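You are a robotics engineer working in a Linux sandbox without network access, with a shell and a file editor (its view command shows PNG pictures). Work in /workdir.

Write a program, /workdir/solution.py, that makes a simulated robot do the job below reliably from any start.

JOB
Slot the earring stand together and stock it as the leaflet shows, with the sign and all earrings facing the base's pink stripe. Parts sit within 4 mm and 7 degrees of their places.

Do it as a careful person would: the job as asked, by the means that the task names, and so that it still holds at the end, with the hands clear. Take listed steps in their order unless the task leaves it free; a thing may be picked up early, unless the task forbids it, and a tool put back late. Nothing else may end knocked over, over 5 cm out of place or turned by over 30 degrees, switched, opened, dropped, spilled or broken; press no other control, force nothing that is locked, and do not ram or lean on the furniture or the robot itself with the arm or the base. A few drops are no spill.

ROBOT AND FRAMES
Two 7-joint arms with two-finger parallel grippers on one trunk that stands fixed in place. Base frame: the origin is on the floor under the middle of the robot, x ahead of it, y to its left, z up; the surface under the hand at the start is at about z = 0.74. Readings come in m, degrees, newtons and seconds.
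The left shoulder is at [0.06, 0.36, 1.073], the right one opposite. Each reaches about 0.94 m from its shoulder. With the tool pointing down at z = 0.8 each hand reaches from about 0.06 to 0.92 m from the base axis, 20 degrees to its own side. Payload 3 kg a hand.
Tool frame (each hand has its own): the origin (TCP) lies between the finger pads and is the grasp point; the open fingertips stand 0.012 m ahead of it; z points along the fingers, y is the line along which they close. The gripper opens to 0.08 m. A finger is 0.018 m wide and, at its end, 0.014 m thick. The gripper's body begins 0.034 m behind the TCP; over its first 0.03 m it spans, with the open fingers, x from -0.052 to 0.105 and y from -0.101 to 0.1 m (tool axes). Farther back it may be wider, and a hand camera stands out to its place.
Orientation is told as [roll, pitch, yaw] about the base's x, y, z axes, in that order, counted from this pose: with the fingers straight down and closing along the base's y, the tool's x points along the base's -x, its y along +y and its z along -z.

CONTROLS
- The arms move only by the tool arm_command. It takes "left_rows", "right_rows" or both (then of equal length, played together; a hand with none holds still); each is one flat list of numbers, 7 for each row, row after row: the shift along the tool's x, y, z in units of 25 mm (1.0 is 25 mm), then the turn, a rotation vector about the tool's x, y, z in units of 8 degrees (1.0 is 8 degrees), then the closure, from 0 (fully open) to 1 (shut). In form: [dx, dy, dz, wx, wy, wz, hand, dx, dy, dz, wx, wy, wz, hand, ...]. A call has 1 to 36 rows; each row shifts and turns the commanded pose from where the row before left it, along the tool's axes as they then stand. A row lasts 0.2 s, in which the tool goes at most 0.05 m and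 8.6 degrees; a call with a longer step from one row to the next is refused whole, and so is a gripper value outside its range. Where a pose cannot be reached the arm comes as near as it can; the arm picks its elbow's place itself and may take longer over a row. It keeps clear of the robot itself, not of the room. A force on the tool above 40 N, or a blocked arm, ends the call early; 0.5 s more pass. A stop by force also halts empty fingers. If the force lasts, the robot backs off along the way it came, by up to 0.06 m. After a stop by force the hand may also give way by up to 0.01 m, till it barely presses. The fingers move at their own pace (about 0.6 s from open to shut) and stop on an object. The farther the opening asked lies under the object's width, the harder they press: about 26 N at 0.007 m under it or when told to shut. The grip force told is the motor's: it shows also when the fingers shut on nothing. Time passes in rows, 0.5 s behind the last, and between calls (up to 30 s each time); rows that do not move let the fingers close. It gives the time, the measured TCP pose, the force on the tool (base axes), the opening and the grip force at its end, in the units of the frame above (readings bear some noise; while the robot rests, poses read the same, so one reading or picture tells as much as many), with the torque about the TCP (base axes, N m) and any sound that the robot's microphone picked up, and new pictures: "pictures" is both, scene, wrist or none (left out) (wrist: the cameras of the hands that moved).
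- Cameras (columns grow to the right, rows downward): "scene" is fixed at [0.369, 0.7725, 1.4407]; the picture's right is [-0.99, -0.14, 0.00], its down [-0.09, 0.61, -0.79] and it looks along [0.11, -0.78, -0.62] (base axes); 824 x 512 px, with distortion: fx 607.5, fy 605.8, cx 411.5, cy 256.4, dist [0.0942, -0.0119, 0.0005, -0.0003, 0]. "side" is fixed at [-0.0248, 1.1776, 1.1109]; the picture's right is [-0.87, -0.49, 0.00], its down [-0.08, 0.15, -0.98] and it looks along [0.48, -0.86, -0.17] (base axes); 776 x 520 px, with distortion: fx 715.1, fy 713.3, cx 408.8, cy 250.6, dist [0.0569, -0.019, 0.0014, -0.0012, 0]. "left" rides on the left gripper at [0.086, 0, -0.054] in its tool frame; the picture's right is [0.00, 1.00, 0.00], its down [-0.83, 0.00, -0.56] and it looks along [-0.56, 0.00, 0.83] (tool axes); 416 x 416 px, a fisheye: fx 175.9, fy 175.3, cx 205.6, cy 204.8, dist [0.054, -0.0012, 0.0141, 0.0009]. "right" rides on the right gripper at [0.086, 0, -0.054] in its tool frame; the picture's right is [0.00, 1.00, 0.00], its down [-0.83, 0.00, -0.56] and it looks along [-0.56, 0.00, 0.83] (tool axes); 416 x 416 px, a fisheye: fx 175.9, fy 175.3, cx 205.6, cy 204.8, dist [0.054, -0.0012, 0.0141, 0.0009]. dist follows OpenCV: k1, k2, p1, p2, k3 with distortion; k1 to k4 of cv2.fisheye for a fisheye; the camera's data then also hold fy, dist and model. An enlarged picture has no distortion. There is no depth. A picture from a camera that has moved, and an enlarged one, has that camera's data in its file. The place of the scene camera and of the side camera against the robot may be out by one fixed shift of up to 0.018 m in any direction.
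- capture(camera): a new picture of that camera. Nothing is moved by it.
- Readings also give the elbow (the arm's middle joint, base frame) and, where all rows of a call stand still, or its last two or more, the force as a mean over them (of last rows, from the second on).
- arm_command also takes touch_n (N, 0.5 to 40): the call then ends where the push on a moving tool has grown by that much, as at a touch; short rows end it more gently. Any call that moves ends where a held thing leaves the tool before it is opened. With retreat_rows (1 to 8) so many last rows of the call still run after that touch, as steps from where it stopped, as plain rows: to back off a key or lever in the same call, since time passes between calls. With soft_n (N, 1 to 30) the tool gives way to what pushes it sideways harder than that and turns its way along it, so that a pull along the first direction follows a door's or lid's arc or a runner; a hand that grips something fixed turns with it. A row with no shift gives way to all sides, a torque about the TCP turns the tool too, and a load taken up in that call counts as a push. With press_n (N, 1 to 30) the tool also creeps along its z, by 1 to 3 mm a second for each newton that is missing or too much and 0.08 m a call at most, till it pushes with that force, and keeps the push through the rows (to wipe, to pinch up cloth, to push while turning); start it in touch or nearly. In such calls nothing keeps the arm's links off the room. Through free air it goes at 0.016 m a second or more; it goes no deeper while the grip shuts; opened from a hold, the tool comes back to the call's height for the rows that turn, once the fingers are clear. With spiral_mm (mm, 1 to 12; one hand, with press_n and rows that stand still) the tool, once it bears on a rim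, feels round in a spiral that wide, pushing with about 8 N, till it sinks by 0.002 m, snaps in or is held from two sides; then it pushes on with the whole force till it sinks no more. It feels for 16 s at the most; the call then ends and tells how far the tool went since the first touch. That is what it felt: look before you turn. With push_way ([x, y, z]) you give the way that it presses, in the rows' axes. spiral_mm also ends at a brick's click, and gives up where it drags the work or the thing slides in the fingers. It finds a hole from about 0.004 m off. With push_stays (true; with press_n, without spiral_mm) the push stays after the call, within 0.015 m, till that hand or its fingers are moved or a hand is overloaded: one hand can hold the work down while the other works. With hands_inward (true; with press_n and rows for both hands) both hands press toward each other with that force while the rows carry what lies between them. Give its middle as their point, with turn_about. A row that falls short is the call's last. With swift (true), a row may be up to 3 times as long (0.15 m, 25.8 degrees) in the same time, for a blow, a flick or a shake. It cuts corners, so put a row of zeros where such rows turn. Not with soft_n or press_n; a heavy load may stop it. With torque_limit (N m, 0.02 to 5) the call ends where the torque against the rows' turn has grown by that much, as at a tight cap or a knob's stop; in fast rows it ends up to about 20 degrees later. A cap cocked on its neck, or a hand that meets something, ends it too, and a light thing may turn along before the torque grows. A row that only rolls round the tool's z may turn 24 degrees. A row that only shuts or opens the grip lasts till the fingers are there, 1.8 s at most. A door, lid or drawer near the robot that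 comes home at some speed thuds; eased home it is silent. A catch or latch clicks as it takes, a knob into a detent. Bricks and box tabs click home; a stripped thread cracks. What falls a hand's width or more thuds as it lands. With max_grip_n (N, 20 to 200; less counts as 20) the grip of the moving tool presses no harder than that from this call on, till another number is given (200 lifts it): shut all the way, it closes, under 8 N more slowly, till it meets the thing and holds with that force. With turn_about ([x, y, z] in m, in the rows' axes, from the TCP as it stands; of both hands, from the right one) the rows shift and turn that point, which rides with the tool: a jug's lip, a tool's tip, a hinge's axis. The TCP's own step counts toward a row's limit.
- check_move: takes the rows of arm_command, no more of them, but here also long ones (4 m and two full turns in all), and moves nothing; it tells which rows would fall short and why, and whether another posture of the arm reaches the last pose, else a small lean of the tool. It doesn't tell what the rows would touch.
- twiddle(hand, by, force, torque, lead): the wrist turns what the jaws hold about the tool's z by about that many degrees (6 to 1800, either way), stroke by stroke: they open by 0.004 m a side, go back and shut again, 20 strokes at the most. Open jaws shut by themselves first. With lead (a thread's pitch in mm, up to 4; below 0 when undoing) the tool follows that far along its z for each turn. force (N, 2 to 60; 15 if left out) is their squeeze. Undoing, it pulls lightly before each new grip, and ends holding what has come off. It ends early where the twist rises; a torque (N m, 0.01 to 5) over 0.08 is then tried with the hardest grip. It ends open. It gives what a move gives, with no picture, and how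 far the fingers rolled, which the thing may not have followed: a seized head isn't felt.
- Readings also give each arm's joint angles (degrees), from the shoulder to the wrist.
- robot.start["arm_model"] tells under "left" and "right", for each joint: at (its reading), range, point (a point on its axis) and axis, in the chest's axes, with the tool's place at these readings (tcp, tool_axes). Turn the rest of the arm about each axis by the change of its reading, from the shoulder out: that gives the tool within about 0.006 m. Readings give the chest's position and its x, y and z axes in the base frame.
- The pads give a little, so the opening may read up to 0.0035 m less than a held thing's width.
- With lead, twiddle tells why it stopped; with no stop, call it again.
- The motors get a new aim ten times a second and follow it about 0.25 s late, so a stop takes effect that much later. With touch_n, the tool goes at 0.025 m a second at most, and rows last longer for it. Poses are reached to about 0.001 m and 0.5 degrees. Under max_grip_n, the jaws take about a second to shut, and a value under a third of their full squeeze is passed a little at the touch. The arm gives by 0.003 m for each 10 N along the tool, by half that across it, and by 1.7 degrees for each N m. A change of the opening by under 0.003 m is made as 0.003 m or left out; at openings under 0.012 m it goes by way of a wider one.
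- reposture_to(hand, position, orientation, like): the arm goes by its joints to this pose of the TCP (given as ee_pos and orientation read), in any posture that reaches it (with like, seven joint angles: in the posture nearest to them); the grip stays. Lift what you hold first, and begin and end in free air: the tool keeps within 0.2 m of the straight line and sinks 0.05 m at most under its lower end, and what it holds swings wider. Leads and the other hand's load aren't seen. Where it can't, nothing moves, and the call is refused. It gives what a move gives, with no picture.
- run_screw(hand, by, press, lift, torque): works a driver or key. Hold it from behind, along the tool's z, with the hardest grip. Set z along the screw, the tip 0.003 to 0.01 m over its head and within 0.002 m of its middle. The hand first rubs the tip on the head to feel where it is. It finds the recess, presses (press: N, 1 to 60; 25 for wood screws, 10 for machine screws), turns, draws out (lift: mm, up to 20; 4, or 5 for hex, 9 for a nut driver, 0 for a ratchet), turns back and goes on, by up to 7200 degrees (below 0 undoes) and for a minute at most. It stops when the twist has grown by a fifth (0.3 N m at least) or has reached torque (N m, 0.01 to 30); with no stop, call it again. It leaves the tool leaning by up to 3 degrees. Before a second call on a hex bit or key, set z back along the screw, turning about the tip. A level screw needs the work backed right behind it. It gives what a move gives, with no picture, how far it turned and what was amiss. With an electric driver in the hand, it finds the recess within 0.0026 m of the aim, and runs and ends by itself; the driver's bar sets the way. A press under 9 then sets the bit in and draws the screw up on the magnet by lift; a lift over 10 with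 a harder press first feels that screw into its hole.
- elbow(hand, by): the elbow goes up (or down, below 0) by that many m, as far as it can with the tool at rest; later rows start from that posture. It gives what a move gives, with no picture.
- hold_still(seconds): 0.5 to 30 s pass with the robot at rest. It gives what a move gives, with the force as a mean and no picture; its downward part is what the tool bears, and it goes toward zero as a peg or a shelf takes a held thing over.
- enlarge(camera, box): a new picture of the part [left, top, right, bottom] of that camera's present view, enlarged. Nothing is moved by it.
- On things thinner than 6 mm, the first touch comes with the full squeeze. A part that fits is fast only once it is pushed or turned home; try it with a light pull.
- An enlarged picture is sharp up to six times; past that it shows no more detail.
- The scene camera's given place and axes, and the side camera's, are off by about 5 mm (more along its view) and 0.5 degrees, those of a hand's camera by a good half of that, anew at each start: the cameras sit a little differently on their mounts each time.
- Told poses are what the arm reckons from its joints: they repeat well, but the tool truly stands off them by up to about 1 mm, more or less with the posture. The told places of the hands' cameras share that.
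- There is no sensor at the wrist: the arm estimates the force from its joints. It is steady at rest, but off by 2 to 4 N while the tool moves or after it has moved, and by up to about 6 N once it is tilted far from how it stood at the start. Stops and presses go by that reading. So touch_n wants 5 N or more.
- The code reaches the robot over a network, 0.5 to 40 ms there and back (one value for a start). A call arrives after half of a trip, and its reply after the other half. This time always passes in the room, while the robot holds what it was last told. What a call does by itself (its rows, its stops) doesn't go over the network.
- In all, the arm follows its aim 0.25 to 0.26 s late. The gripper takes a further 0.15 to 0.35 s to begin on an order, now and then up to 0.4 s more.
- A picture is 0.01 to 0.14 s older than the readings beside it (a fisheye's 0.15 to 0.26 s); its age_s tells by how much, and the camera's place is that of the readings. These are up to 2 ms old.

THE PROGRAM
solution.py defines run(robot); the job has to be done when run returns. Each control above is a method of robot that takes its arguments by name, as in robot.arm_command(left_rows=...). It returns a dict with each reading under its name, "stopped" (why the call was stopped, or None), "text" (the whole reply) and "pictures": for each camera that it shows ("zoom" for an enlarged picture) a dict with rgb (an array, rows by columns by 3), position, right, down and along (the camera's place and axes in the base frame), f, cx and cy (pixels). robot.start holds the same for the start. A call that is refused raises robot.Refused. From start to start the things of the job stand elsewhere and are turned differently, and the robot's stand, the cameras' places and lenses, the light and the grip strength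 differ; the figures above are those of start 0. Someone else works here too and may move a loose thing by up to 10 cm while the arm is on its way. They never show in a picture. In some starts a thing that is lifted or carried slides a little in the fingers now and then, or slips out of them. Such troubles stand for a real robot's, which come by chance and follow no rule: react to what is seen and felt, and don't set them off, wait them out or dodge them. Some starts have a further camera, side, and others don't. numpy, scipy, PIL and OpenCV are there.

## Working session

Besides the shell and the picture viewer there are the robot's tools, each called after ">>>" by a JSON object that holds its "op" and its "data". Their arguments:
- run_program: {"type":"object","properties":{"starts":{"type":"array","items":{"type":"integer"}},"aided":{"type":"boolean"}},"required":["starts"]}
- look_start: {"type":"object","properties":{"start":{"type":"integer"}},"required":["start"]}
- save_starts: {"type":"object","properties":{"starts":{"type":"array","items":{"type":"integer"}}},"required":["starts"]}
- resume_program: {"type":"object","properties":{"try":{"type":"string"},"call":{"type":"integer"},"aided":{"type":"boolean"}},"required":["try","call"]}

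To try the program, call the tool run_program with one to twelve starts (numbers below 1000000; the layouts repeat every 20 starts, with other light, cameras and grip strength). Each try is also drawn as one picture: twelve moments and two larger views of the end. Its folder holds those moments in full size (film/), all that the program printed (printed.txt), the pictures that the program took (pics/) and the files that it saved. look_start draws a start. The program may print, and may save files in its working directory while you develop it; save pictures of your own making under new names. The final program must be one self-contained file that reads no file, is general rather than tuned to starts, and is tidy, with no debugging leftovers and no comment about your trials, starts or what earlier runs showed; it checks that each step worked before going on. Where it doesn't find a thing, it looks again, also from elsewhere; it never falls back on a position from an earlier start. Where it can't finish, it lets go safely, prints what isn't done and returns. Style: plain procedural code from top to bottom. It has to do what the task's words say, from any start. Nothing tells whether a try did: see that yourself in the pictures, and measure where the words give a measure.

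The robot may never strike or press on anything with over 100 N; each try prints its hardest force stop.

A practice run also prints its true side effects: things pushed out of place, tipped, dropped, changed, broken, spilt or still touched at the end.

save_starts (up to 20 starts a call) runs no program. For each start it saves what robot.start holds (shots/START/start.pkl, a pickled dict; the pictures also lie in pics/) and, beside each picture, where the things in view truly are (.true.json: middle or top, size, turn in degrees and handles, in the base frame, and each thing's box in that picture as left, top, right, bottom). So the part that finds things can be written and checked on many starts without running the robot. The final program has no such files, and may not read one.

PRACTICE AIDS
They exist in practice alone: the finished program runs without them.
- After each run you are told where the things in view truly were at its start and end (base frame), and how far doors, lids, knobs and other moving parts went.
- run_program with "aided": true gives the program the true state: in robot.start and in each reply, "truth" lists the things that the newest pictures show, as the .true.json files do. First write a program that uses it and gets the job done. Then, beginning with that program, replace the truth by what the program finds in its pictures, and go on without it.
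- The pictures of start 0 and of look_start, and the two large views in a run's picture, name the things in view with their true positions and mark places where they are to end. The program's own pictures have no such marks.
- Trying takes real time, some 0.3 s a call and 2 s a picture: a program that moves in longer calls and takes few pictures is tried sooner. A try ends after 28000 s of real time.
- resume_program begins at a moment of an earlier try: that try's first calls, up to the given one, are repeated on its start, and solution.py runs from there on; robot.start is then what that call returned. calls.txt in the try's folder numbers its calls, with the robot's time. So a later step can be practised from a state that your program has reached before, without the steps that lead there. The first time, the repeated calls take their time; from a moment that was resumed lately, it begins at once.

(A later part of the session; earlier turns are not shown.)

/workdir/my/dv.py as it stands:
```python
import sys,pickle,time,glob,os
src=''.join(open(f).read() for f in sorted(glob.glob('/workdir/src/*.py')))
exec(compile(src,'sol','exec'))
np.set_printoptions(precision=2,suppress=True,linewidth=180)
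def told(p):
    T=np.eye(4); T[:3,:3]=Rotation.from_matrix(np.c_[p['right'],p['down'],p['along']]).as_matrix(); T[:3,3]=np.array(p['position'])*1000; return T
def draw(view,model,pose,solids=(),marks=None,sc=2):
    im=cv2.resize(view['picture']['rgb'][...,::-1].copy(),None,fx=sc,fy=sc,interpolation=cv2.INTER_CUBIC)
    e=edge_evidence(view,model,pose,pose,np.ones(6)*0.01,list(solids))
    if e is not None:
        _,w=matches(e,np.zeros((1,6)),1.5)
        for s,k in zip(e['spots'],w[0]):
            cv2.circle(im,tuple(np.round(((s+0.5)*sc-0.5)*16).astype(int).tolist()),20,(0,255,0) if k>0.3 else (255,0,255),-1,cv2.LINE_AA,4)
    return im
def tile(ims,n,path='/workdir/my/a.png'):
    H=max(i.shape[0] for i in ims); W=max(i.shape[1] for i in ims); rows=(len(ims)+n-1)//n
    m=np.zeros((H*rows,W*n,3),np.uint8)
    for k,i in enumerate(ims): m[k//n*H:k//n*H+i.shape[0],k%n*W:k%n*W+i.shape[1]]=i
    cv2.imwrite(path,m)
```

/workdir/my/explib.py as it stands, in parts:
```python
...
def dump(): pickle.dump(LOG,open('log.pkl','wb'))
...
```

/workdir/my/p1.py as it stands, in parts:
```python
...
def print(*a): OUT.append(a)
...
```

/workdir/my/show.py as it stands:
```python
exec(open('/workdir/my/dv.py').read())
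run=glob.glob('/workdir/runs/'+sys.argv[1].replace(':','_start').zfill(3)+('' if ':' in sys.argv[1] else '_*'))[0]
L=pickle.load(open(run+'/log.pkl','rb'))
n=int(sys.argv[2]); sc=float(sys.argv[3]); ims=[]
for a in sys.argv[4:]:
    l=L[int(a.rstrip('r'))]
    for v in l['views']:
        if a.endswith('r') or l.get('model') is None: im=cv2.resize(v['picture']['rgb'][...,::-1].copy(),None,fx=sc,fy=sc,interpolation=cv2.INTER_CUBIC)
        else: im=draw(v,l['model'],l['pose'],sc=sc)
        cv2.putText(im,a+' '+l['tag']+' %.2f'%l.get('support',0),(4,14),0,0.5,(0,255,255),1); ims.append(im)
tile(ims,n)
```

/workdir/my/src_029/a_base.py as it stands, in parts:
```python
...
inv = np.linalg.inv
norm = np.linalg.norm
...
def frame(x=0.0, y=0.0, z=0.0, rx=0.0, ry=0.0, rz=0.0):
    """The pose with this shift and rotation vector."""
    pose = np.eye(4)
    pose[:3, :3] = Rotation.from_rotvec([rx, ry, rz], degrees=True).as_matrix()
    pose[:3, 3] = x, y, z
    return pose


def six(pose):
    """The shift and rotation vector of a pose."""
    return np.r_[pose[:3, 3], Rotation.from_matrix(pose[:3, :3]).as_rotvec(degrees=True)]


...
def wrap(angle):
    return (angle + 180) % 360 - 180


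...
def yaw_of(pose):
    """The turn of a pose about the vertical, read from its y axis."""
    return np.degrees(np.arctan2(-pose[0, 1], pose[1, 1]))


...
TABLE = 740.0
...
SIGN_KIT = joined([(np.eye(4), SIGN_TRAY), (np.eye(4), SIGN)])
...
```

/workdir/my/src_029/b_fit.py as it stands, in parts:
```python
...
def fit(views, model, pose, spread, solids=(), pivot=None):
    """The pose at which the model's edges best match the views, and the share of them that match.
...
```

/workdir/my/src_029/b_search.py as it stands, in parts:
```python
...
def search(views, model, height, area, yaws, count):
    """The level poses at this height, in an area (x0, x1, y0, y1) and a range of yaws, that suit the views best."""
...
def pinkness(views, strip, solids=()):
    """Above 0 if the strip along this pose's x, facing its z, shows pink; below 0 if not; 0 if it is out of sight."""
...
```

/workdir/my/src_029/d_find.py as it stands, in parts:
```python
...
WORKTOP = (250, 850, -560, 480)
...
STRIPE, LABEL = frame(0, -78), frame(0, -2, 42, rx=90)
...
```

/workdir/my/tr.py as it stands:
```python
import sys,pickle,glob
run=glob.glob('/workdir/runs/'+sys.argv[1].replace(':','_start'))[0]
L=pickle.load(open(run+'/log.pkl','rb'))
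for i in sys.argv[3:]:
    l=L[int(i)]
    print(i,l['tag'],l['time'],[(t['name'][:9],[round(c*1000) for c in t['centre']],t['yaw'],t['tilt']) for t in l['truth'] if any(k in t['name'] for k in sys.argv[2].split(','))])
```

>>> {"op": "run_program", "data": {"starts": [147,142,144,145,152,156,157,159], "aided": true}}

```text
start 147: the program ran to its end; ended at 620 s after 484 calls; force stops 0; side effects: none; picture: runs/031_start147/film.png
truly, at the start (base frame, m): stand base middle [0.415, 0.006, 0.75], turned -92.0 degrees; stepped side middle [0.439, -0.337, 0.839], turned -90.0 degrees; stepped side middle [0.439, -0.387, 0.839], turned -90.0 degrees; teal display card middle [0.381, -0.175, 0.777], turned -90.0 degrees; purple display card middle [0.381, -0.23, 0.777], turned -90.0 degrees; yellow display card middle [0.381, -0.285, 0.777], turned -90.0 degrees; yellow display card middle [0.431, -0.175, 0.777], turned -90.0 degrees; teal display card middle [0.431, -0.23, 0.777], turned -90.0 degrees; purple display card middle [0.431, -0.285, 0.777], turned -90.0 degrees; purple display card middle [0.481, -0.175, 0.777], turned -90.0 degrees; yellow display card middle [0.481, -0.23, 0.777], turned -90.0 degrees; teal display card middle [0.481, -0.285, 0.777], turned -90.0 degrees; card rail middle [0.313, 0.245, 0.757], turned 88.0 degrees; card rail middle [0.406, 0.291, 0.761], turned -85.0 degrees; card rail middle [0.461, 0.296, 0.761], turned -85.0 degrees; header sign middle [0.515, 0.3, 0.77], turned -85.0 degrees
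truly, at the end (base frame, m): stand base middle [0.415, 0.006, 0.75], turned -92.0 degrees; stepped side middle [0.427, 0.091, 0.841], turned -92.0 degrees; stepped side middle [0.42, -0.079, 0.841], turned -92.0 degrees; teal display card middle [0.409, -0.046, 0.849], turned -92.0 degrees; purple display card middle [0.454, -0.048, 0.884], turned -92.0 degrees; yellow display card middle [0.367, -0.045, 0.814], turned -92.0 degrees; yellow display card middle [0.367, 0.008, 0.814], turned -92.0 degrees; teal display card middle [0.413, 0.058, 0.849], turned -92.0 degrees; purple display card middle [0.458, 0.056, 0.884], turned -92.0 degrees; purple display card middle [0.453, 0.005, 0.884], turned -92.0 degrees; yellow display card middle [0.37, 0.059, 0.814], turned -92.0 degrees; teal display card middle [0.411, 0.006, 0.849], turned -92.0 degrees; card rail middle [0.455, 0.004, 0.857], turned -92.0 degrees; card rail middle [0.369, 0.008, 0.787], turned -92.0 degrees; card rail middle [0.413, 0.006, 0.822], turned -92.0 degrees; header sign middle [0.487, 0.004, 0.931], turned -92.0 degrees

start 142: the program ran to its end; ended at 652 s after 535 calls; force stops 0; side effects: none; picture: runs/031_start142/film.png
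truly, at the start (base frame, m): stand base middle [0.402, -0.028, 0.75], turned -75.0 degrees; stepped side middle [0.464, -0.391, 0.839], turned -81.0 degrees; stepped side middle [0.473, -0.441, 0.839], turned -81.0 degrees; teal display card middle [0.38, -0.241, 0.777], turned -81.0 degrees; purple display card middle [0.39, -0.295, 0.777], turned -81.0 degrees; yellow display card middle [0.399, -0.35, 0.777], turned -81.0 degrees; yellow display card middle [0.43, -0.233, 0.777], turned -81.0 degrees; teal display card middle [0.439, -0.287, 0.777], turned -81.0 degrees; purple display card middle [0.448, -0.341, 0.777], turned -81.0 degrees; purple display card middle [0.479, -0.225, 0.777], turned -81.0 degrees; yellow display card middle [0.488, -0.279, 0.777], turned -81.0 degrees; teal display card middle [0.497, -0.333, 0.777], turned -81.0 degrees; card rail middle [0.353, 0.261, 0.761], turned -82.0 degrees; card rail middle [0.407, 0.269, 0.761], turned -82.0 degrees; card rail middle [0.464, 0.251, 0.761], turned 99.0 degrees; header sign middle [0.516, 0.284, 0.77], turned -82.0 degrees
truly, at the end (base frame, m): stand base middle [0.402, -0.028, 0.75], turned -75.0 degrees; stepped side middle [0.389, 0.056, 0.841], turned -75.0 degrees; stepped side middle [0.434, -0.107, 0.841], turned -75.0 degrees; teal display card middle [0.415, -0.079, 0.849], turned -75.0 degrees; purple display card middle [0.456, -0.067, 0.884], turned -75.0 degrees; yellow display card middle [0.373, -0.09, 0.814], turned -75.0 degrees; yellow display card middle [0.343, 0.01, 0.814], turned -75.0 degrees; teal display card middle [0.385, 0.02, 0.849], turned -75.0 degrees; purple display card middle [0.426, 0.032, 0.884], turned -75.0 degrees; purple display card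 middle [0.442, -0.017, 0.884], turned -75.0 degrees; yellow display card middle [0.356, -0.04, 0.814], turned -75.0 degrees; teal display card middle [0.399, -0.03, 0.849], turned -75.0 degrees; card rail middle [0.358, -0.04, 0.787], turned -75.0 degrees; card rail middle [0.401, -0.029, 0.822], turned -75.0 degrees; card rail middle [0.441, -0.018, 0.857], turned 105.0 degrees; header sign middle [0.471, -0.009, 0.931], turned -75.0 degrees
TROUBLE the rail is not where it was

start 144: the program ran to its end; ended at 630 s after 496 calls; force stops 0; side effects: none; picture: runs/031_start144/film.png
truly, at the start (base frame, m): stand base middle [0.59, -0.049, 0.75], turned 168.0 degrees; stepped side middle [0.639, -0.387, 0.839], turned -90.0 degrees; stepped side middle [0.639, -0.437, 0.839], turned -90.0 degrees; teal display card middle [0.581, -0.225, 0.777], turned -90.0 degrees; purple display card middle [0.581, -0.28, 0.777], turned -90.0 degrees; yellow display card middle [0.581, -0.335, 0.777], turned -90.0 degrees; yellow display card middle [0.631, -0.225, 0.777], turned -90.0 degrees; teal display card middle [0.631, -0.28, 0.777], turned -90.0 degrees; purple display card middle [0.631, -0.335, 0.777], turned -90.0 degrees; purple display card middle [0.681, -0.225, 0.777], turned -90.0 degrees; yellow display card middle [0.681, -0.28, 0.777], turned -90.0 degrees; teal display card middle [0.681, -0.335, 0.777], turned -90.0 degrees; card rail middle [0.523, 0.229, 0.761], turned -97.0 degrees; card rail middle [0.576, 0.189, 0.761], turned 79.0 degrees; card rail middle [0.632, 0.216, 0.761], turned -97.0 degrees; header sign middle [0.687, 0.209, 0.77], turned -97.0 degrees
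truly, at the end (base frame, m): stand base middle [0.59, -0.049, 0.75], turned 168.0 degrees; stepped side middle [0.672, -0.075, 0.841], turned 169.0 degrees; stepped side middle [0.505, -0.041, 0.841], turned 169.0 degrees; teal display card middle [0.591, -0.046, 0.849], turned 169.0 degrees; purple display card middle [0.581, -0.089, 0.884], turned 169.0 degrees; yellow display card middle [0.6, -0.002, 0.814], turned 168.0 degrees; yellow display card middle [0.65, -0.012, 0.814], turned 168.0 degrees; teal display card middle [0.642, -0.056, 0.849], turned 169.0 degrees; purple display card middle [0.632, -0.099, 0.884], turned 169.0 degrees; purple display card middle [0.531, -0.078, 0.884], turned 169.0 degrees; yellow display card middle [0.548, 0.007, 0.814], turned 168.0 degrees; teal display card middle [0.54, -0.035, 0.849], turned 169.0 degrees; card rail middle [0.582, -0.089, 0.857], turned -11.0 degrees; card rail middle [0.599, -0.004, 0.787], turned -12.0 degrees; card rail middle [0.591, -0.047, 0.822], turned 169.0 degrees; header sign middle [0.576, -0.119, 0.931], turned 168.0 degrees

start 145: the program ran to its end; ended at 544 s after 442 calls; force stops 0; side effects: none; picture: runs/031_start145/film.png
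truly, at the start (base frame, m): stand base middle [0.632, -0.039, 0.75], turned -88.0 degrees; stepped side middle [0.63, -0.387, 0.839], turned -91.0 degrees; stepped side middle [0.629, -0.437, 0.839], turned -91.0 degrees; teal display card middle [0.576, -0.224, 0.777], turned -91.0 degrees; purple display card middle [0.575, -0.279, 0.777], turned -91.0 degrees; yellow display card middle [0.574, -0.334, 0.777], turned -91.0 degrees; yellow display card middle [0.626, -0.225, 0.777], turned -91.0 degrees; teal display card middle [0.625, -0.28, 0.777], turned -91.0 degrees; purple display card middle [0.624, -0.335, 0.777], turned -91.0 degrees; purple display card middle [0.676, -0.226, 0.777], turned -91.0 degrees; yellow display card middle [0.675, -0.281, 0.777], turned -91.0 degrees; teal display card middle [0.674, -0.336, 0.777], turned -91.0 degrees; card rail middle [0.511, 0.262, 0.761], turned 55.0 degrees; card rail middle [0.585, 0.239, 0.761], turned -105.0 degrees; card rail middle [0.651, 0.243, 0.761], turned -98.0 degrees; header sign middle [0.691, 0.212, 0.77], turned -105.0 degrees
truly, at the end (base frame, m): stand base middle [0.632, -0.039, 0.75], turned -88.0 degrees; stepped side middle [0.639, 0.046, 0.841], turned -88.0 degrees; stepped side middle [0.643, -0.124, 0.841], turned -88.0 degrees; teal display card middle [0.628, -0.039, 0.849], turned -89.0 degrees; purple display card middle [0.672, -0.037, 0.884], turned -89.0 degrees; yellow display card middle [0.584, -0.041, 0.814], turned -88.0 degrees; yellow display card middle [0.583, 0.011, 0.814], turned -88.0 degrees; teal display card middle [0.627, 0.012, 0.849], turned -89.0 degrees; purple display card middle [0.671, 0.014, 0.884], turned -89.0 degrees; purple display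 card middle [0.673, -0.09, 0.884], turned -89.0 degrees; yellow display card middle [0.587, -0.093, 0.814], turned -88.0 degrees; teal display card middle [0.631, -0.091, 0.849], turned -89.0 degrees; card rail middle [0.586, -0.041, 0.787], turned -88.0 degrees; card rail middle [0.63, -0.039, 0.822], turned -89.0 degrees; card rail middle [0.672, -0.038, 0.857], turned -89.0 degrees; header sign middle [0.703, -0.037, 0.931], turned -89.0 degrees

start 152: the program ran to its end; ended at 637 s after 529 calls; force stops 0; side effects: none; picture: runs/031_start152/film.png
truly, at the start (base frame, m): stand base middle [0.646, -0.055, 0.75], turned -84.0 degrees; stepped side middle [0.642, -0.388, 0.839], turned -90.0 degrees; stepped side middle [0.642, -0.438, 0.839], turned -90.0 degrees; teal display card middle [0.583, -0.226, 0.777], turned -90.0 degrees; purple display card middle [0.583, -0.281, 0.777], turned -90.0 degrees; yellow display card middle [0.583, -0.336, 0.777], turned -90.0 degrees; yellow display card middle [0.633, -0.226, 0.777], turned -90.0 degrees; teal display card middle [0.633, -0.281, 0.777], turned -90.0 degrees; purple display card middle [0.633, -0.336, 0.777], turned -90.0 degrees; purple display card middle [0.683, -0.226, 0.777], turned -90.0 degrees; yellow display card middle [0.683, -0.281, 0.777], turned -90.0 degrees; teal display card middle [0.683, -0.336, 0.777], turned -90.0 degrees; card rail middle [0.541, 0.245, 0.761], turned -97.0 degrees; card rail middle [0.595, 0.239, 0.761], turned -97.0 degrees; card rail middle [0.65, 0.232, 0.761], turned -97.0 degrees; header sign middle [0.704, 0.225, 0.77], turned -97.0 degrees
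truly, at the end (base frame, m): stand base middle [0.646, -0.055, 0.75], turned -84.0 degrees; stepped side middle [0.646, 0.031, 0.841], turned -84.0 degrees; stepped side middle [0.663, -0.139, 0.841], turned -84.0 degrees; teal display card middle [0.642, -0.056, 0.849], turned -84.0 degrees; purple display card middle [0.687, -0.05, 0.884], turned -84.0 degrees; yellow display card middle [0.598, -0.06, 0.814], turned -84.0 degrees; yellow display card middle [0.593, -0.008, 0.814], turned -84.0 degrees; teal display card middle [0.637, -0.004, 0.849], turned -84.0 degrees; purple display card middle [0.682, 0.001, 0.884], turned -84.0 degrees; purple display card middle [0.69, -0.103, 0.884], turned -85.0 degrees; yellow display card middle [0.606, -0.111, 0.814], turned -84.0 degrees; teal display card middle [0.649, -0.107, 0.849], turned -84.0 degrees; card rail middle [0.6, -0.06, 0.787], turned -84.0 degrees; card rail middle [0.644, -0.055, 0.822], turned -84.0 degrees; card rail middle [0.685, -0.051, 0.857], turned -84.0 degrees; header sign middle [0.717, -0.048, 0.931], turned -84.0 degrees
TROUBLE the rail is not where it was

start 156: the program ran to its end; ended at 544 s after 430 calls; force stops 0; side effects: none; picture: runs/031_start156/film.png
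truly, at the start (base frame, m): stand base middle [0.667, -0.084, 0.75], turned -92.0 degrees; stepped side middle [0.728, -0.437, 0.839], turned -85.0 degrees; stepped side middle [0.732, -0.487, 0.839], turned -85.0 degrees; teal display card middle [0.655, -0.281, 0.777], turned -85.0 degrees; purple display card middle [0.66, -0.336, 0.777], turned -85.0 degrees; yellow display card middle [0.665, -0.391, 0.777], turned -85.0 degrees; yellow display card middle [0.705, -0.276, 0.777], turned -85.0 degrees; teal display card middle [0.71, -0.331, 0.777], turned -85.0 degrees; purple display card middle [0.715, -0.386, 0.777], turned -85.0 degrees; purple display card middle [0.755, -0.272, 0.777], turned -85.0 degrees; yellow display card middle [0.76, -0.327, 0.777], turned -85.0 degrees; teal display card middle [0.765, -0.381, 0.777], turned -85.0 degrees; card rail middle [0.573, 0.295, 0.761], turned -99.0 degrees; card rail middle [0.639, 0.229, 0.761], turned -107.0 degrees; card rail middle [0.691, 0.213, 0.761], turned -107.0 degrees; header sign middle [0.744, 0.197, 0.77], turned -107.0 degrees
truly, at the end (base frame, m): stand base middle [0.667, -0.084, 0.75], turned -92.0 degrees; stepped side middle [0.68, 0.001, 0.841], turned -92.0 degrees; stepped side middle [0.673, -0.169, 0.841], turned -92.0 degrees; teal display card middle [0.664, -0.084, 0.849], turned -92.0 degrees; purple display card middle [0.706, -0.085, 0.884], turned -92.0 degrees; yellow display card middle [0.62, -0.082, 0.814], turned -92.0 degrees; yellow display card middle [0.622, -0.03, 0.814], turned -92.0 degrees; teal display card middle [0.666, -0.032, 0.849], turned -92.0 degrees; purple display card middle [0.711, -0.033, 0.884], turned -92.0 degrees; purple display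 card middle [0.706, -0.137, 0.884], turned -92.0 degrees; yellow display card middle [0.619, -0.135, 0.814], turned -92.0 degrees; teal display card middle [0.662, -0.136, 0.849], turned -92.0 degrees; card rail middle [0.622, -0.082, 0.787], turned -92.0 degrees; card rail middle [0.666, -0.084, 0.822], turned -92.0 degrees; card rail middle [0.708, -0.085, 0.857], turned -92.0 degrees; header sign middle [0.739, -0.086, 0.931], turned -92.0 degrees

start 157: the program ran to its end; ended at 563 s after 452 calls; force stops 0; side effects: none; picture: runs/031_start157/film.png
truly, at the start (base frame, m): stand base middle [0.647, -0.053, 0.75], turned -90.0 degrees; stepped side middle [0.668, -0.386, 0.839], turned -87.0 degrees; stepped side middle [0.671, -0.436, 0.839], turned -87.0 degrees; teal display card middle [0.601, -0.228, 0.777], turned -87.0 degrees; purple display card middle [0.604, -0.283, 0.777], turned -87.0 degrees; yellow display card middle [0.607, -0.338, 0.777], turned -87.0 degrees; yellow display card middle [0.651, -0.225, 0.777], turned -87.0 degrees; teal display card middle [0.654, -0.28, 0.777], turned -87.0 degrees; purple display card middle [0.657, -0.335, 0.777], turned -87.0 degrees; purple display card middle [0.701, -0.222, 0.777], turned -87.0 degrees; yellow display card middle [0.704, -0.277, 0.777], turned -87.0 degrees; teal display card middle [0.707, -0.332, 0.777], turned -87.0 degrees; card rail middle [0.521, 0.225, 0.761], turned -94.0 degrees; card rail middle [0.576, 0.221, 0.761], turned -94.0 degrees; card rail middle [0.63, 0.218, 0.761], turned -94.0 degrees; header sign middle [0.685, 0.214, 0.77], turned -94.0 degrees
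truly, at the end (base frame, m): stand base middle [0.647, -0.053, 0.75], turned -90.0 degrees; stepped side middle [0.656, 0.032, 0.841], turned -90.0 degrees; stepped side middle [0.657, -0.138, 0.841], turned -90.0 degrees; teal display card middle [0.644, -0.054, 0.849], turned -90.0 degrees; purple display card middle [0.689, -0.053, 0.884], turned -90.0 degrees; yellow display card middle [0.6, -0.053, 0.814], turned -90.0 degrees; yellow display card middle [0.6, -0.001, 0.814], turned -90.0 degrees; teal display card middle [0.645, -0.001, 0.849], turned -90.0 degrees; purple display card middle [0.688, -0.001, 0.884], turned -90.0 degrees; purple display card middle [0.689, -0.105, 0.884], turned -90.0 degrees; yellow display card middle [0.602, -0.105, 0.814], turned -90.0 degrees; teal display card middle [0.644, -0.106, 0.849], turned -90.0 degrees; card rail middle [0.688, -0.053, 0.857], turned -90.0 degrees; card rail middle [0.601, -0.053, 0.787], turned -90.0 degrees; card rail middle [0.645, -0.054, 0.822], turned -90.0 degrees; header sign middle [0.719, -0.052, 0.931], turned -90.0 degrees

start 159: the program ran to its end; ended at 662 s after 545 calls; force stops 0; side effects: none; picture: runs/031_start159/film.png
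truly, at the start (base frame, m): stand base middle [0.602, -0.033, 0.75], turned -168.0 degrees; stepped side middle [0.66, -0.391, 0.839], turned -72.0 degrees; stepped side middle [0.675, -0.438, 0.839], turned -72.0 degrees; teal display card middle [0.555, -0.254, 0.777], turned -72.0 degrees; purple display card middle [0.572, -0.307, 0.777], turned -72.0 degrees; yellow display card middle [0.589, -0.359, 0.777], turned -72.0 degrees; yellow display card middle [0.603, -0.239, 0.777], turned -72.0 degrees; teal display card middle [0.62, -0.291, 0.777], turned -72.0 degrees; purple display card middle [0.637, -0.344, 0.777], turned -72.0 degrees; purple display card middle [0.651, -0.224, 0.777], turned -72.0 degrees; yellow display card middle [0.667, -0.276, 0.777], turned -72.0 degrees; teal display card middle [0.684, -0.328, 0.777], turned -72.0 degrees; card rail middle [0.542, 0.253, 0.761], turned -93.0 degrees; card rail middle [0.597, 0.251, 0.761], turned -93.0 degrees; card rail middle [0.671, 0.322, 0.761], turned 90.0 degrees; header sign middle [0.707, 0.246, 0.77], turned -93.0 degrees
truly, at the end (base frame, m): stand base middle [0.602, -0.033, 0.75], turned -168.0 degrees; stepped side middle [0.687, -0.024, 0.841], turned -168.0 degrees; stepped side middle [0.52, -0.059, 0.841], turned -168.0 degrees; teal display card middle [0.555, -0.254, 0.777], turned -72.0 degrees; purple display card middle [0.572, -0.307, 0.777], turned -72.0 degrees; yellow display card middle [0.589, -0.359, 0.777], turned -72.0 degrees; yellow display card middle [0.603, -0.239, 0.777], turned -72.0 degrees; teal display card middle [0.62, -0.291, 0.777], turned -72.0 degrees; purple display card middle [0.637, -0.344, 0.777], turned -72.0 degrees; purple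 display card middle [0.651, -0.224, 0.777], turned -72.0 degrees; yellow display card middle [0.667, -0.276, 0.777], turned -72.0 degrees; teal display card middle [0.684, -0.328, 0.777], turned -72.0 degrees; card rail middle [0.592, 0.013, 0.787], turned 12.0 degrees; card rail middle [0.485, 0.228, 0.761], turned -74.0 degrees; card rail middle [0.559, 0.309, 0.761], turned 108.0 degrees; header sign middle [0.611, 0.247, 0.77], turned -72.0 degrees
TROUBLE the side slipped out of the fingers
TROUBLE the hand fell short of its goal
TROUBLE the fingers did not get round the rail
TROUBLE the fingers did not get round the rail
TROUBLE the fingers did not get round the rail
TROUBLE the fingers did not get round the rail
TROUBLE the fingers did not get round the rail
TROUBLE the fingers did not get round the rail
TROUBLE the fingers did not get round the rail
Stopped, because the fingers did not get round the rail. Not done: a rail, a rail, the sign, a purple card, a purple card, a purple card, a teal card, a teal card, a teal card, a yellow card, a yellow card, a yellow card.
```

```bash
cd /workdir; python3 my/st.py 031; sed -n '/state12/,$p' runs/031_start159/debug.txt | grep -v -E "^WIDE|recognise|SAVE" | cut -c1-230 | head -70
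```

```text
start142 -0.432 TROUBLE the rail is not where it was (5) | HANDOVER rail | MISS card | MISS card | MISS card | UNSETTLED 
     low: refine 0.52#42 take 0.20#38 stand 0.56#73
start144 0 UNSETTLED | rail#29 1.00/0.72 x-0.6 z-2.0 t-1.2 | sign#44 0.72/0.88 x-0.0 z-3.6 t-0.0 | card#55 0.74/0.9 x-0.9 z4.0 t-0.7 | card#97 0.71/0.82 x-0.5 z2.8 t-0.4 
     low: recognise 0.41#3 stand 0.54#100
start145 0 MISS card | MISS card 
     low: recognise 0.51#3 stand 0.59#88
start147 0 UNSETTLED | UNSETTLED | MISS card | MISS card | MISS card 
     low: recognise 0.49#1 refine 0.56#12 stand 0.51#91
start152 0 TROUBLE the rail is not where it was (4) | MISS card | MISS card | MISS card | MISS card | MISS card | MISS card | UNSETTLED | MISS card | MISS card 
     low: take 0.21#33 stand 0.50#72
start156 0 MISS card 
     low: refine 0.50#13
start157 0 UNSETTLED | UNSETTLED | MISS card | MISS card | MISS card | card#88 0.56/0.89 x0.2 z3.1 t-0.4 
     low: stand 0.58#85
start159 0 TROUBLE the side slipped out of the fingers (2) | HANDOVER side | rail#40 1.00/0.88 x-0.1 z3.5 t-0.4 | SHORT rail | TROUBLE the hand fell short of its goal (5) | TROUBLE the fingers did not get round the rail (6) | TROUBLE the fingers did not get round the rail (7) | TROUBLE the fingers did not get round the rail (8) | TROUBLE the fingers did not get round the rail (9) | TROUBLE the fingers did not get round the rail (10) | TROUBLE the fingers did not get round the rail (11) | TROUBLE the fingers did not get round the rail (12) 
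     low: recognise 0.48#101 refine 0.42#13 hunt 0.00#31
PLAN left rail 0.64 [ 0.   0.   0.5  0.  -0.   0. ] 26 330.9 
  44 take 0.9 [-0.25  0.62 -1.03 -1.53 -0.16 -0.1 ]
SHORT left [675.2  323.83 807.61   1.58  -1.72 -89.39] [670.81 323.15 799.52   0.16  -0.37 -89.62] [0.0, 33.8, 3.2, 113.7, -3.5, 30.5, -83.7]
TROUBLE the hand fell short of its goal
  46 refine 0.82 [ 0.    0.03 -0.11  0.02  0.07  0.01]
  48 refine 0.64 [ 0.01  0.09 -0.78  0.11 -0.19  0.04]
  50 refine 0.47 [ 0.14 -0.37 -0.38  0.02 -0.09 -0.01]
PLAN left rail 0.64 [ 0.   0.   0.5  0.  -0.   0. ] 26 353.6 
  51 take 0.9 [ 0.08  0.02  0.21 -0.31  0.04 -0.04]
STOP left stopped in row 6 (left hand): the force on the tool changed by as much as was asked; the c [672.52 322.9  782.59   0.32  -0.47 -89.4 ] 371.4 35.7
TROUBLE the fingers did not get round the rail
  53 refine 0.82 [ 0.14 -0.12  0.01  0.03  0.08  0.01]
  55 refine 0.64 [-0.13  0.46 -0.71  0.08 -0.21  0.04]
  57 refine 0.51 [ 0.11 -0.2  -0.34 -0.01 -0.08 -0.01]
  merits [(0.83, 618, 232), (0.58, 367, 42), (0.82, 430, 146), (0.63, 388, 63)] 0
  58 hunt rail lean 2 0.83 [557.99 265.72 769.14 -89.48]
  merits [(0.82, 533, 180), (0.58, 500, 49), (0.72, 491, 119), (0.55, 381, 26)] 0
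  59 hunt rail lean 5 0.82 [651.74 322.89 769.47 -86.85]
PLAN left rail 0.73 [ 0.   0.   0.5  0.  -0.   0. ] 26 397.8 
  60 take 0.89 [-0.35  0.26 -0.19 -4.35  0.04 -0.03]
STOP left stopped in row 6 (left hand): the force on the tool changed by as much as was asked; the c [652.98 322.7  782.89   0.64  -0.6  -86.6 ] 421.2 35.5
TROUBLE the fingers did not get round the rail
  62 refine 0.82 [ 0.12 -0.13 -0.21  0.02  0.09  0.01]
  64 refine 0.65 [-0.03  1.11 -0.88  0.13 -0.18  0.09]
  66 refine 0.45 [ 0.07 -0.2  -0.4   0.03 -0.07  0.05]
  merits [(0.86, 628, 259), (0.47, 512, 3), (0.86, 494, 189), (0.58, 379, 42)] 0
  67 hunt rail lean 1 0.86 [633.42 322.8  770.25 -83.81]
  merits [(0.9, 569, 257), (0.68, 407, 89), (0.91, 428, 182), (0.69, 318, 73)] 0
  68 hunt rail lean 0 0.9 [543.24 260.33 769.77 -85.93]
PLAN left rail 0.63 [ 0.   0.   0.5  0.  -0.   0. ] 26 450.4 
  69 take 0.89 [-0.51  0.8  -1.24 -1.61 -0.22 -0.13]
STOP left stopped in row 6 (left hand): the force on the tool changed by as much as was asked; the c [635.54 324.43 782.07   0.4   -0.21 -83.9 ] 472.1 35.5
TROUBLE the fingers did not get round the rail
  71 refine 0.82 [ 0.01 -0.05  0.04  0.03  0.09  0.01]
  73 refine 0.64 [ 0.07  1.24 -0.65  0.11 -0.19  0.06]
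  75 refine 0.42 [-0.42 24.3  -0.19  0.04 -0.06  0.28]
  merits [(0.9, 616, 276), (0.66, 412, 82), (0.88, 471, 187), (0.69, 363, 82)] 0
  76 hunt rail lean 0 0.9 [530.08 253.69 770.13 -82.74]
  merits [(0.84, 629, 247), (0.52, 471, 25), (0.84, 496, 177), (0.58, 425, 48)] 0
  77 hunt rail lean 0 0.84 [616.85 321.   769.91 -80.78]
PLAN left rail 0.61 [ 0.   0.   0.5  0.  -0.   0. ] 26 506.2 
  78 take 0.8 [-0.53  0.33 -0.89 -0.6  -0.05  0.04]
STOP left stopped in row 6 (left hand): the force on the tool changed by as much as was asked; the c [617.27 321.83 782.39  -0.06  -0.24 -80.6 ] 527.7 35.0
TROUBLE the fingers did not get round the rail
  80 refine 0.83 [ 0.08 -0.11 -0.21 -0.    0.07  0.03]
  82 refine 0.66 [ 0.07  1.14 -0.94  0.17 -0.19 -0.01]
  84 refine 0.48 [ 0.16 -0.46 -0.38 -0.03 -0.06 -0.  ]
  merits [(0.95, 571, 287), (0.61, 438, 64), (0.96, 426, 204), (0.82, 391, 137)] 0
  85 hunt rail lean 1 0.95 [516.38 246.77 770.22 -80.28]
  merits [(0.89, 628, 277), (0.5, 521, 18), (0.89, 494, 205), (0.58, 383, 43)] 0
  86 hunt rail lean 1 0.89 [599.47 318.22 770.52 -78.32]
PLAN left rail 0.61 [ 0.   0.   0.5  0.  -0.   0. ] 26 556.2 
  87 take 0.86 [-0.34  1.12 -1.52 -0.81 -0.21 -0.07]
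STOP left stopped in row 7 (left hand): the force on the tool changed by as much as was asked; the c [601.11 319.19 782.76   0.21  -0.59 -78.3 ] 576.7 35.4
TROUBLE the fingers did not get round the rail
  89 refine 0.82 [ 0.22 -0.14 -0.19  0.03  0.09  0.03]
  91 refine 0.64 [ 0.    1.04 -0.93  0.09 -0.2   0.08]
  93 refine 0.45 [ 0.06 -0.07 -0.46 -0.03 -0.05  0.02]
  merits [(0.88, 601, 238), (0.66, 324, 59), (0.87, 456, 180), (0.61, 442, 58)] 0
  94 hunt rail lean 2 0.88 [505.19 240.09 769.48 101.56]
  merits [(0.82, 627, 230), (0.47, 528, 3), (0.82, 494, 169), (0.54, 386, 30)] 0
  95 hunt rail lean 2 0.82 [585.04 315.02 770.44 -76.69]
PLAN left rail 0.6 [ 0.   0.   0.5  0.  -0.   0. ] 26 607.6 
  96 take 0.86 [-0.21  0.8  -1.49 -1.91 -0.25 -0.06]
STOP left stopped in row 6 (left hand): the force on the tool changed by as much as was asked; the c [586.35 316.29 782.69   0.44  -0.49 -76.5 ] 628.8 35.9
TROUBLE the fingers did not get round the rail
  98 refine 0.83 [-0.01 -0.1  -0.23 -0.    0.08  0.01]
  100 refine 0.66 [ 0.01  0.88 -0.9   0.27 -0.15  0.02]
  102 refine 0.45 [ 0.08 -0.21 -0.43 -0.03 -0.05  0.02]
PLAN left rail 0.6 [ 0.   0.   0.5  0.  -0.   0. ] 26 637.8 
```

View /workdir/runs/031_start159/film.png

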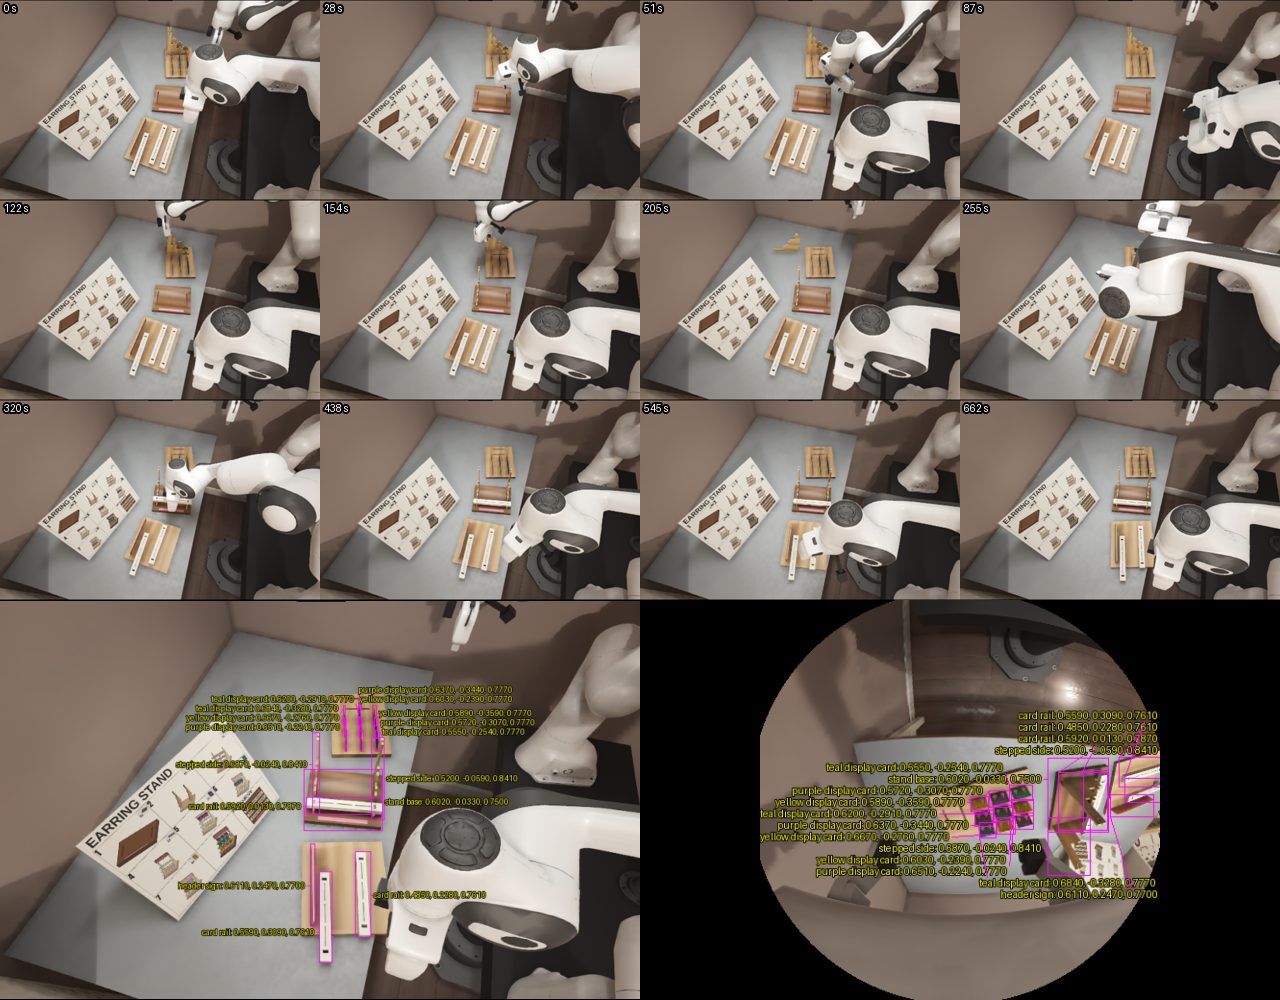

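```bash
cd /workdir && grep -E "^ +[0-9]+ (recognise|refine)" runs/031_start159/debug.txt | head -16 | cut -c1-120; python3 my/tr.py 031:159 sign,rail 13 44 49 51 56 60; python3 - <<'E'
exec(open('/workdir/my/dv.py').read())
L=pickle.load(open('/workdir/runs/031_start159/log.pkl','rb'))
for i in (3,13,49,50,56,57): print(i,L[i]['tag'],six(L[i]['pose']))
E
python3 my/show.py 031:159 3 0.9 13 51 50
```

```text
  1 recognise 0.61 [ 603.13  -36.01  762.94 -168.51]
  2 recognise 0.62 [ 618.16 -290.45  754.68  -72.26]
  3 recognise 0.49 [559.98 249.25 743.14  87.2 ]
  12 refine 0.65 [ 1.76  2.7  -0.92 -0.08  0.16 -0.24]
  13 refine 0.42 [ 3.92 21.08 -0.54 -0.06 -0.24  0.19]
  14 refine 0.91 [-3.89 -3.64  0.75  0.13 -0.08 -0.85]
  24 recognise 0.86 [ 602.67  -32.49  759.38 -168.37]
  25 refine 0.82 [-0.03 -0.02 -0.51 -0.07  0.08 -0.  ]
  26 recognise 0.71 [ 621.9  -291.23  757.73  -72.12]
  27 refine 0.65 [ 0.1   0.59 -0.88  0.26 -0.09 -0.04]
  28 recognise 0.48 [538.89 253.93 743.62  87.33]
  29 refine 0.49 [ 0.19 -0.15 -0.33 -0.04 -0.13  0.02]
  45 recognise 0.8 [ 602.53  -32.39  759.71 -168.25]
  46 refine 0.82 [ 0.    0.03 -0.11  0.02  0.07  0.01]
  47 recognise 0.66 [ 622.07 -291.24  756.9   -72.21]
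  48 refine 0.64 [ 0.01  0.09 -0.78  0.11 -0.19  0.04]
13 refine 79.5 [('card rail', [542, 253, 761], -93.0, 0), ('card rail', [597, 251, 761], -93.0, 0), ('card rail', [671, 322, 761], 90.0, 0), ('header si', [707, 246, 770], -93.0, 0)]
44 take 341.3 [('card rail', [592, 13, 787], 12.0, 0), ('card rail', [597, 251, 761], -93.0, 0), ('card rail', [671, 322, 761], 90.0, 0), ('header si', [707, 246, 770], -93.0, 0)]
49 recognise 353.6 [('card rail', [592, 13, 787], 12.0, 0), ('card rail', [597, 251, 761], -93.0, 0), ('card rail', [671, 322, 761], 90.0, 0), ('header si', [707, 245, 770], -93.0, 0)]
51 take 368.6 [('card rail', [592, 13, 787], 12.0, 0), ('card rail', [574, 271, 761], -93.0, 0), ('card rail', [671, 322, 761], 90.0, 0), ('header si', [707, 245, 770], -93.0, 0)]
56 recognise 381.0 [('card rail', [592, 13, 787], 12.0, 0), ('card rail', [558, 265, 761], -90.0, 0), ('card rail', [652, 322, 761], 93.0, 0), ('header si', [689, 248, 770], -89.0, 6)]
60 take 418.3 [('card rail', [592, 13, 787], 12.0, 0), ('card rail', [558, 265, 761], -90.0, 0), ('card rail', [652, 322, 761], 93.0, 0), ('header si', [689, 248, 770], -89.0, 6)]
3 recognise [559.98 249.25 743.14  -0.44  -0.11  87.19]
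13 refine [539.12 254.2  743.46   0.13  -0.23  87.38]
49 recognise [538.67 253.86 743.81   0.18   0.01  87.34]
50 refine [539.04 253.98 743.62   0.08  -0.05  87.34]
56 recognise [522.33 245.02 743.6    0.08  -0.15  91.13]
57 refine [522.52 245.14 743.66   0.06  -0.07  91.12]
```

View /workdir/my/a.png

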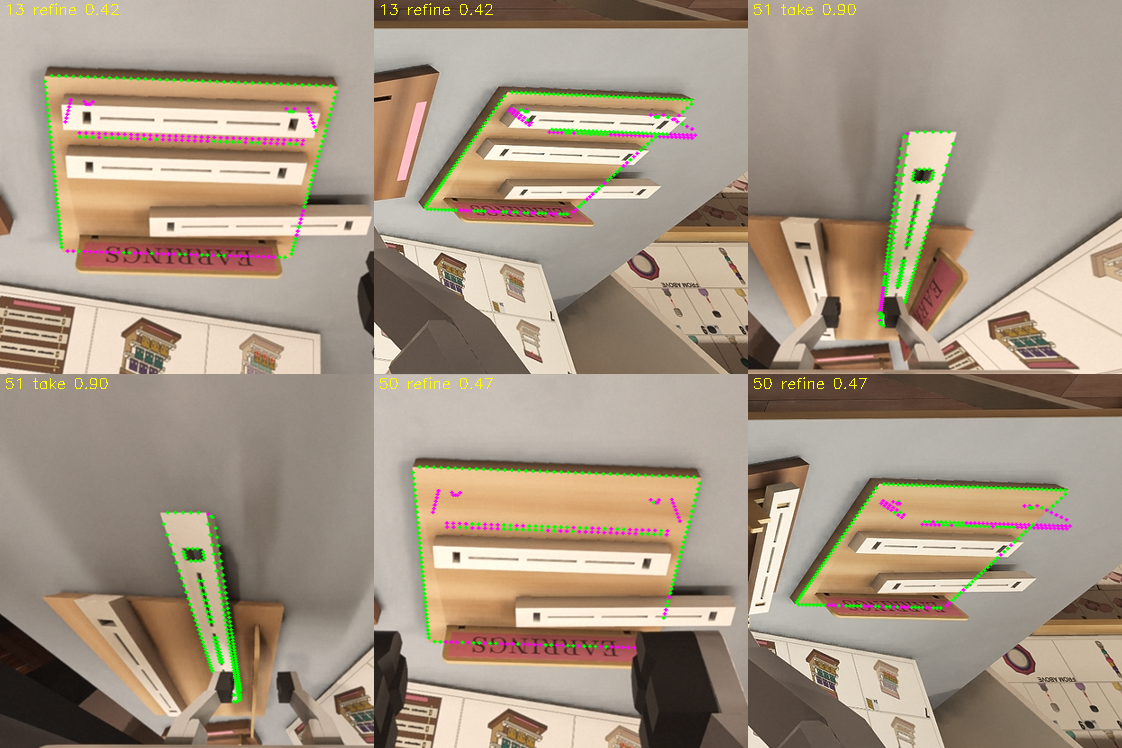

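```bash
cd /workdir && grep PINK runs/031_start159/debug.txt; cat > my/g1.py <<'E'
exec(open('/workdir/my/dv.py').read())
from multiprocessing import Pool
def truth_pose(l,name):
    t=[t for t in l['truth'] if name in t['name']]
    return frame(*np.array(t[0]['centre'])*1000,rz=t[0]['yaw']) if t else None
def load():
    out=[]
    for d in sorted(glob.glob('/workdir/runs/0*')):
        if int(d.split('/')[-1][:3])<15 or not os.path.exists(d+'/log.pkl'): continue
        L=pickle.load(open(d+'/log.pkl','rb'))
        if len(L)>13 and L[0]['tag']=='leaflet' and L[3]['tag']=='recognise' and L[3]['truth']:
            ref=[l for l in L[:20] if l['tag']=='refine']
            tr=next((truth_pose(l,'header sign') for l in L[3:] if truth_pose(l,'header sign') is not None))
            tb=next((truth_pose(l,'stand base') for l in L[1:] if truth_pose(l,'stand base') is not None))
            out.append((d.split('/')[-1],L[3]['views'],ref[1]['views'],tr,tb))
    return out
def one(a):
    name,views,close,tr,tb=a
    s=name+' '
    for p in search(views,SIGN_KIT,TABLE+4,WORKTOP,(-180,180),4):
        f=fit(views,SIGN_KIT,p,(6,4,2,0.3,0.3,2)); q=f['pose']
        e=six(inv(tr)@q); flip=abs(wrap(yaw_of(q)-yaw_of(tr)))>150
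        s+='| %s%4.0f s%.2f p%5.2f '%('F' if flip else ' ',norm((inv(tr)@(q@frame(y=-168,rz=180) if flip else q))[:2,3]),f['support'],pinkness(views,q@LABEL))
    return s
if __name__=='__main__':
    D=load(); pickle.dump(D,open('/workdir/my/trays.pkl','wb'))
    with Pool(2) as p:
        for s in p.imap(one,D): print(s)
E
time OMP_NUM_THREADS=1 python3 my/g1.py
```

```text
PINK [np.float64(0.1697804007707278), np.float64(-0.2427935012974471)]
PINK [0, np.float64(-0.23335186035162786)]Traceback (most recent call last):
  File "/workdir/my/g1.py", line 26, in <module>
    D=load(); pickle.dump(D,open('/workdir/my/trays.pkl','wb'))
  File "/workdir/my/g1.py", line 15, in load
    out.append((d.split('/')[-1],L[3]['views'],ref[1]['views'],tr,tb))
                                               ~~~^^^
IndexError: list index out of range

real	0m0.793s
user	0m0.466s
sys	0m0.131s
```

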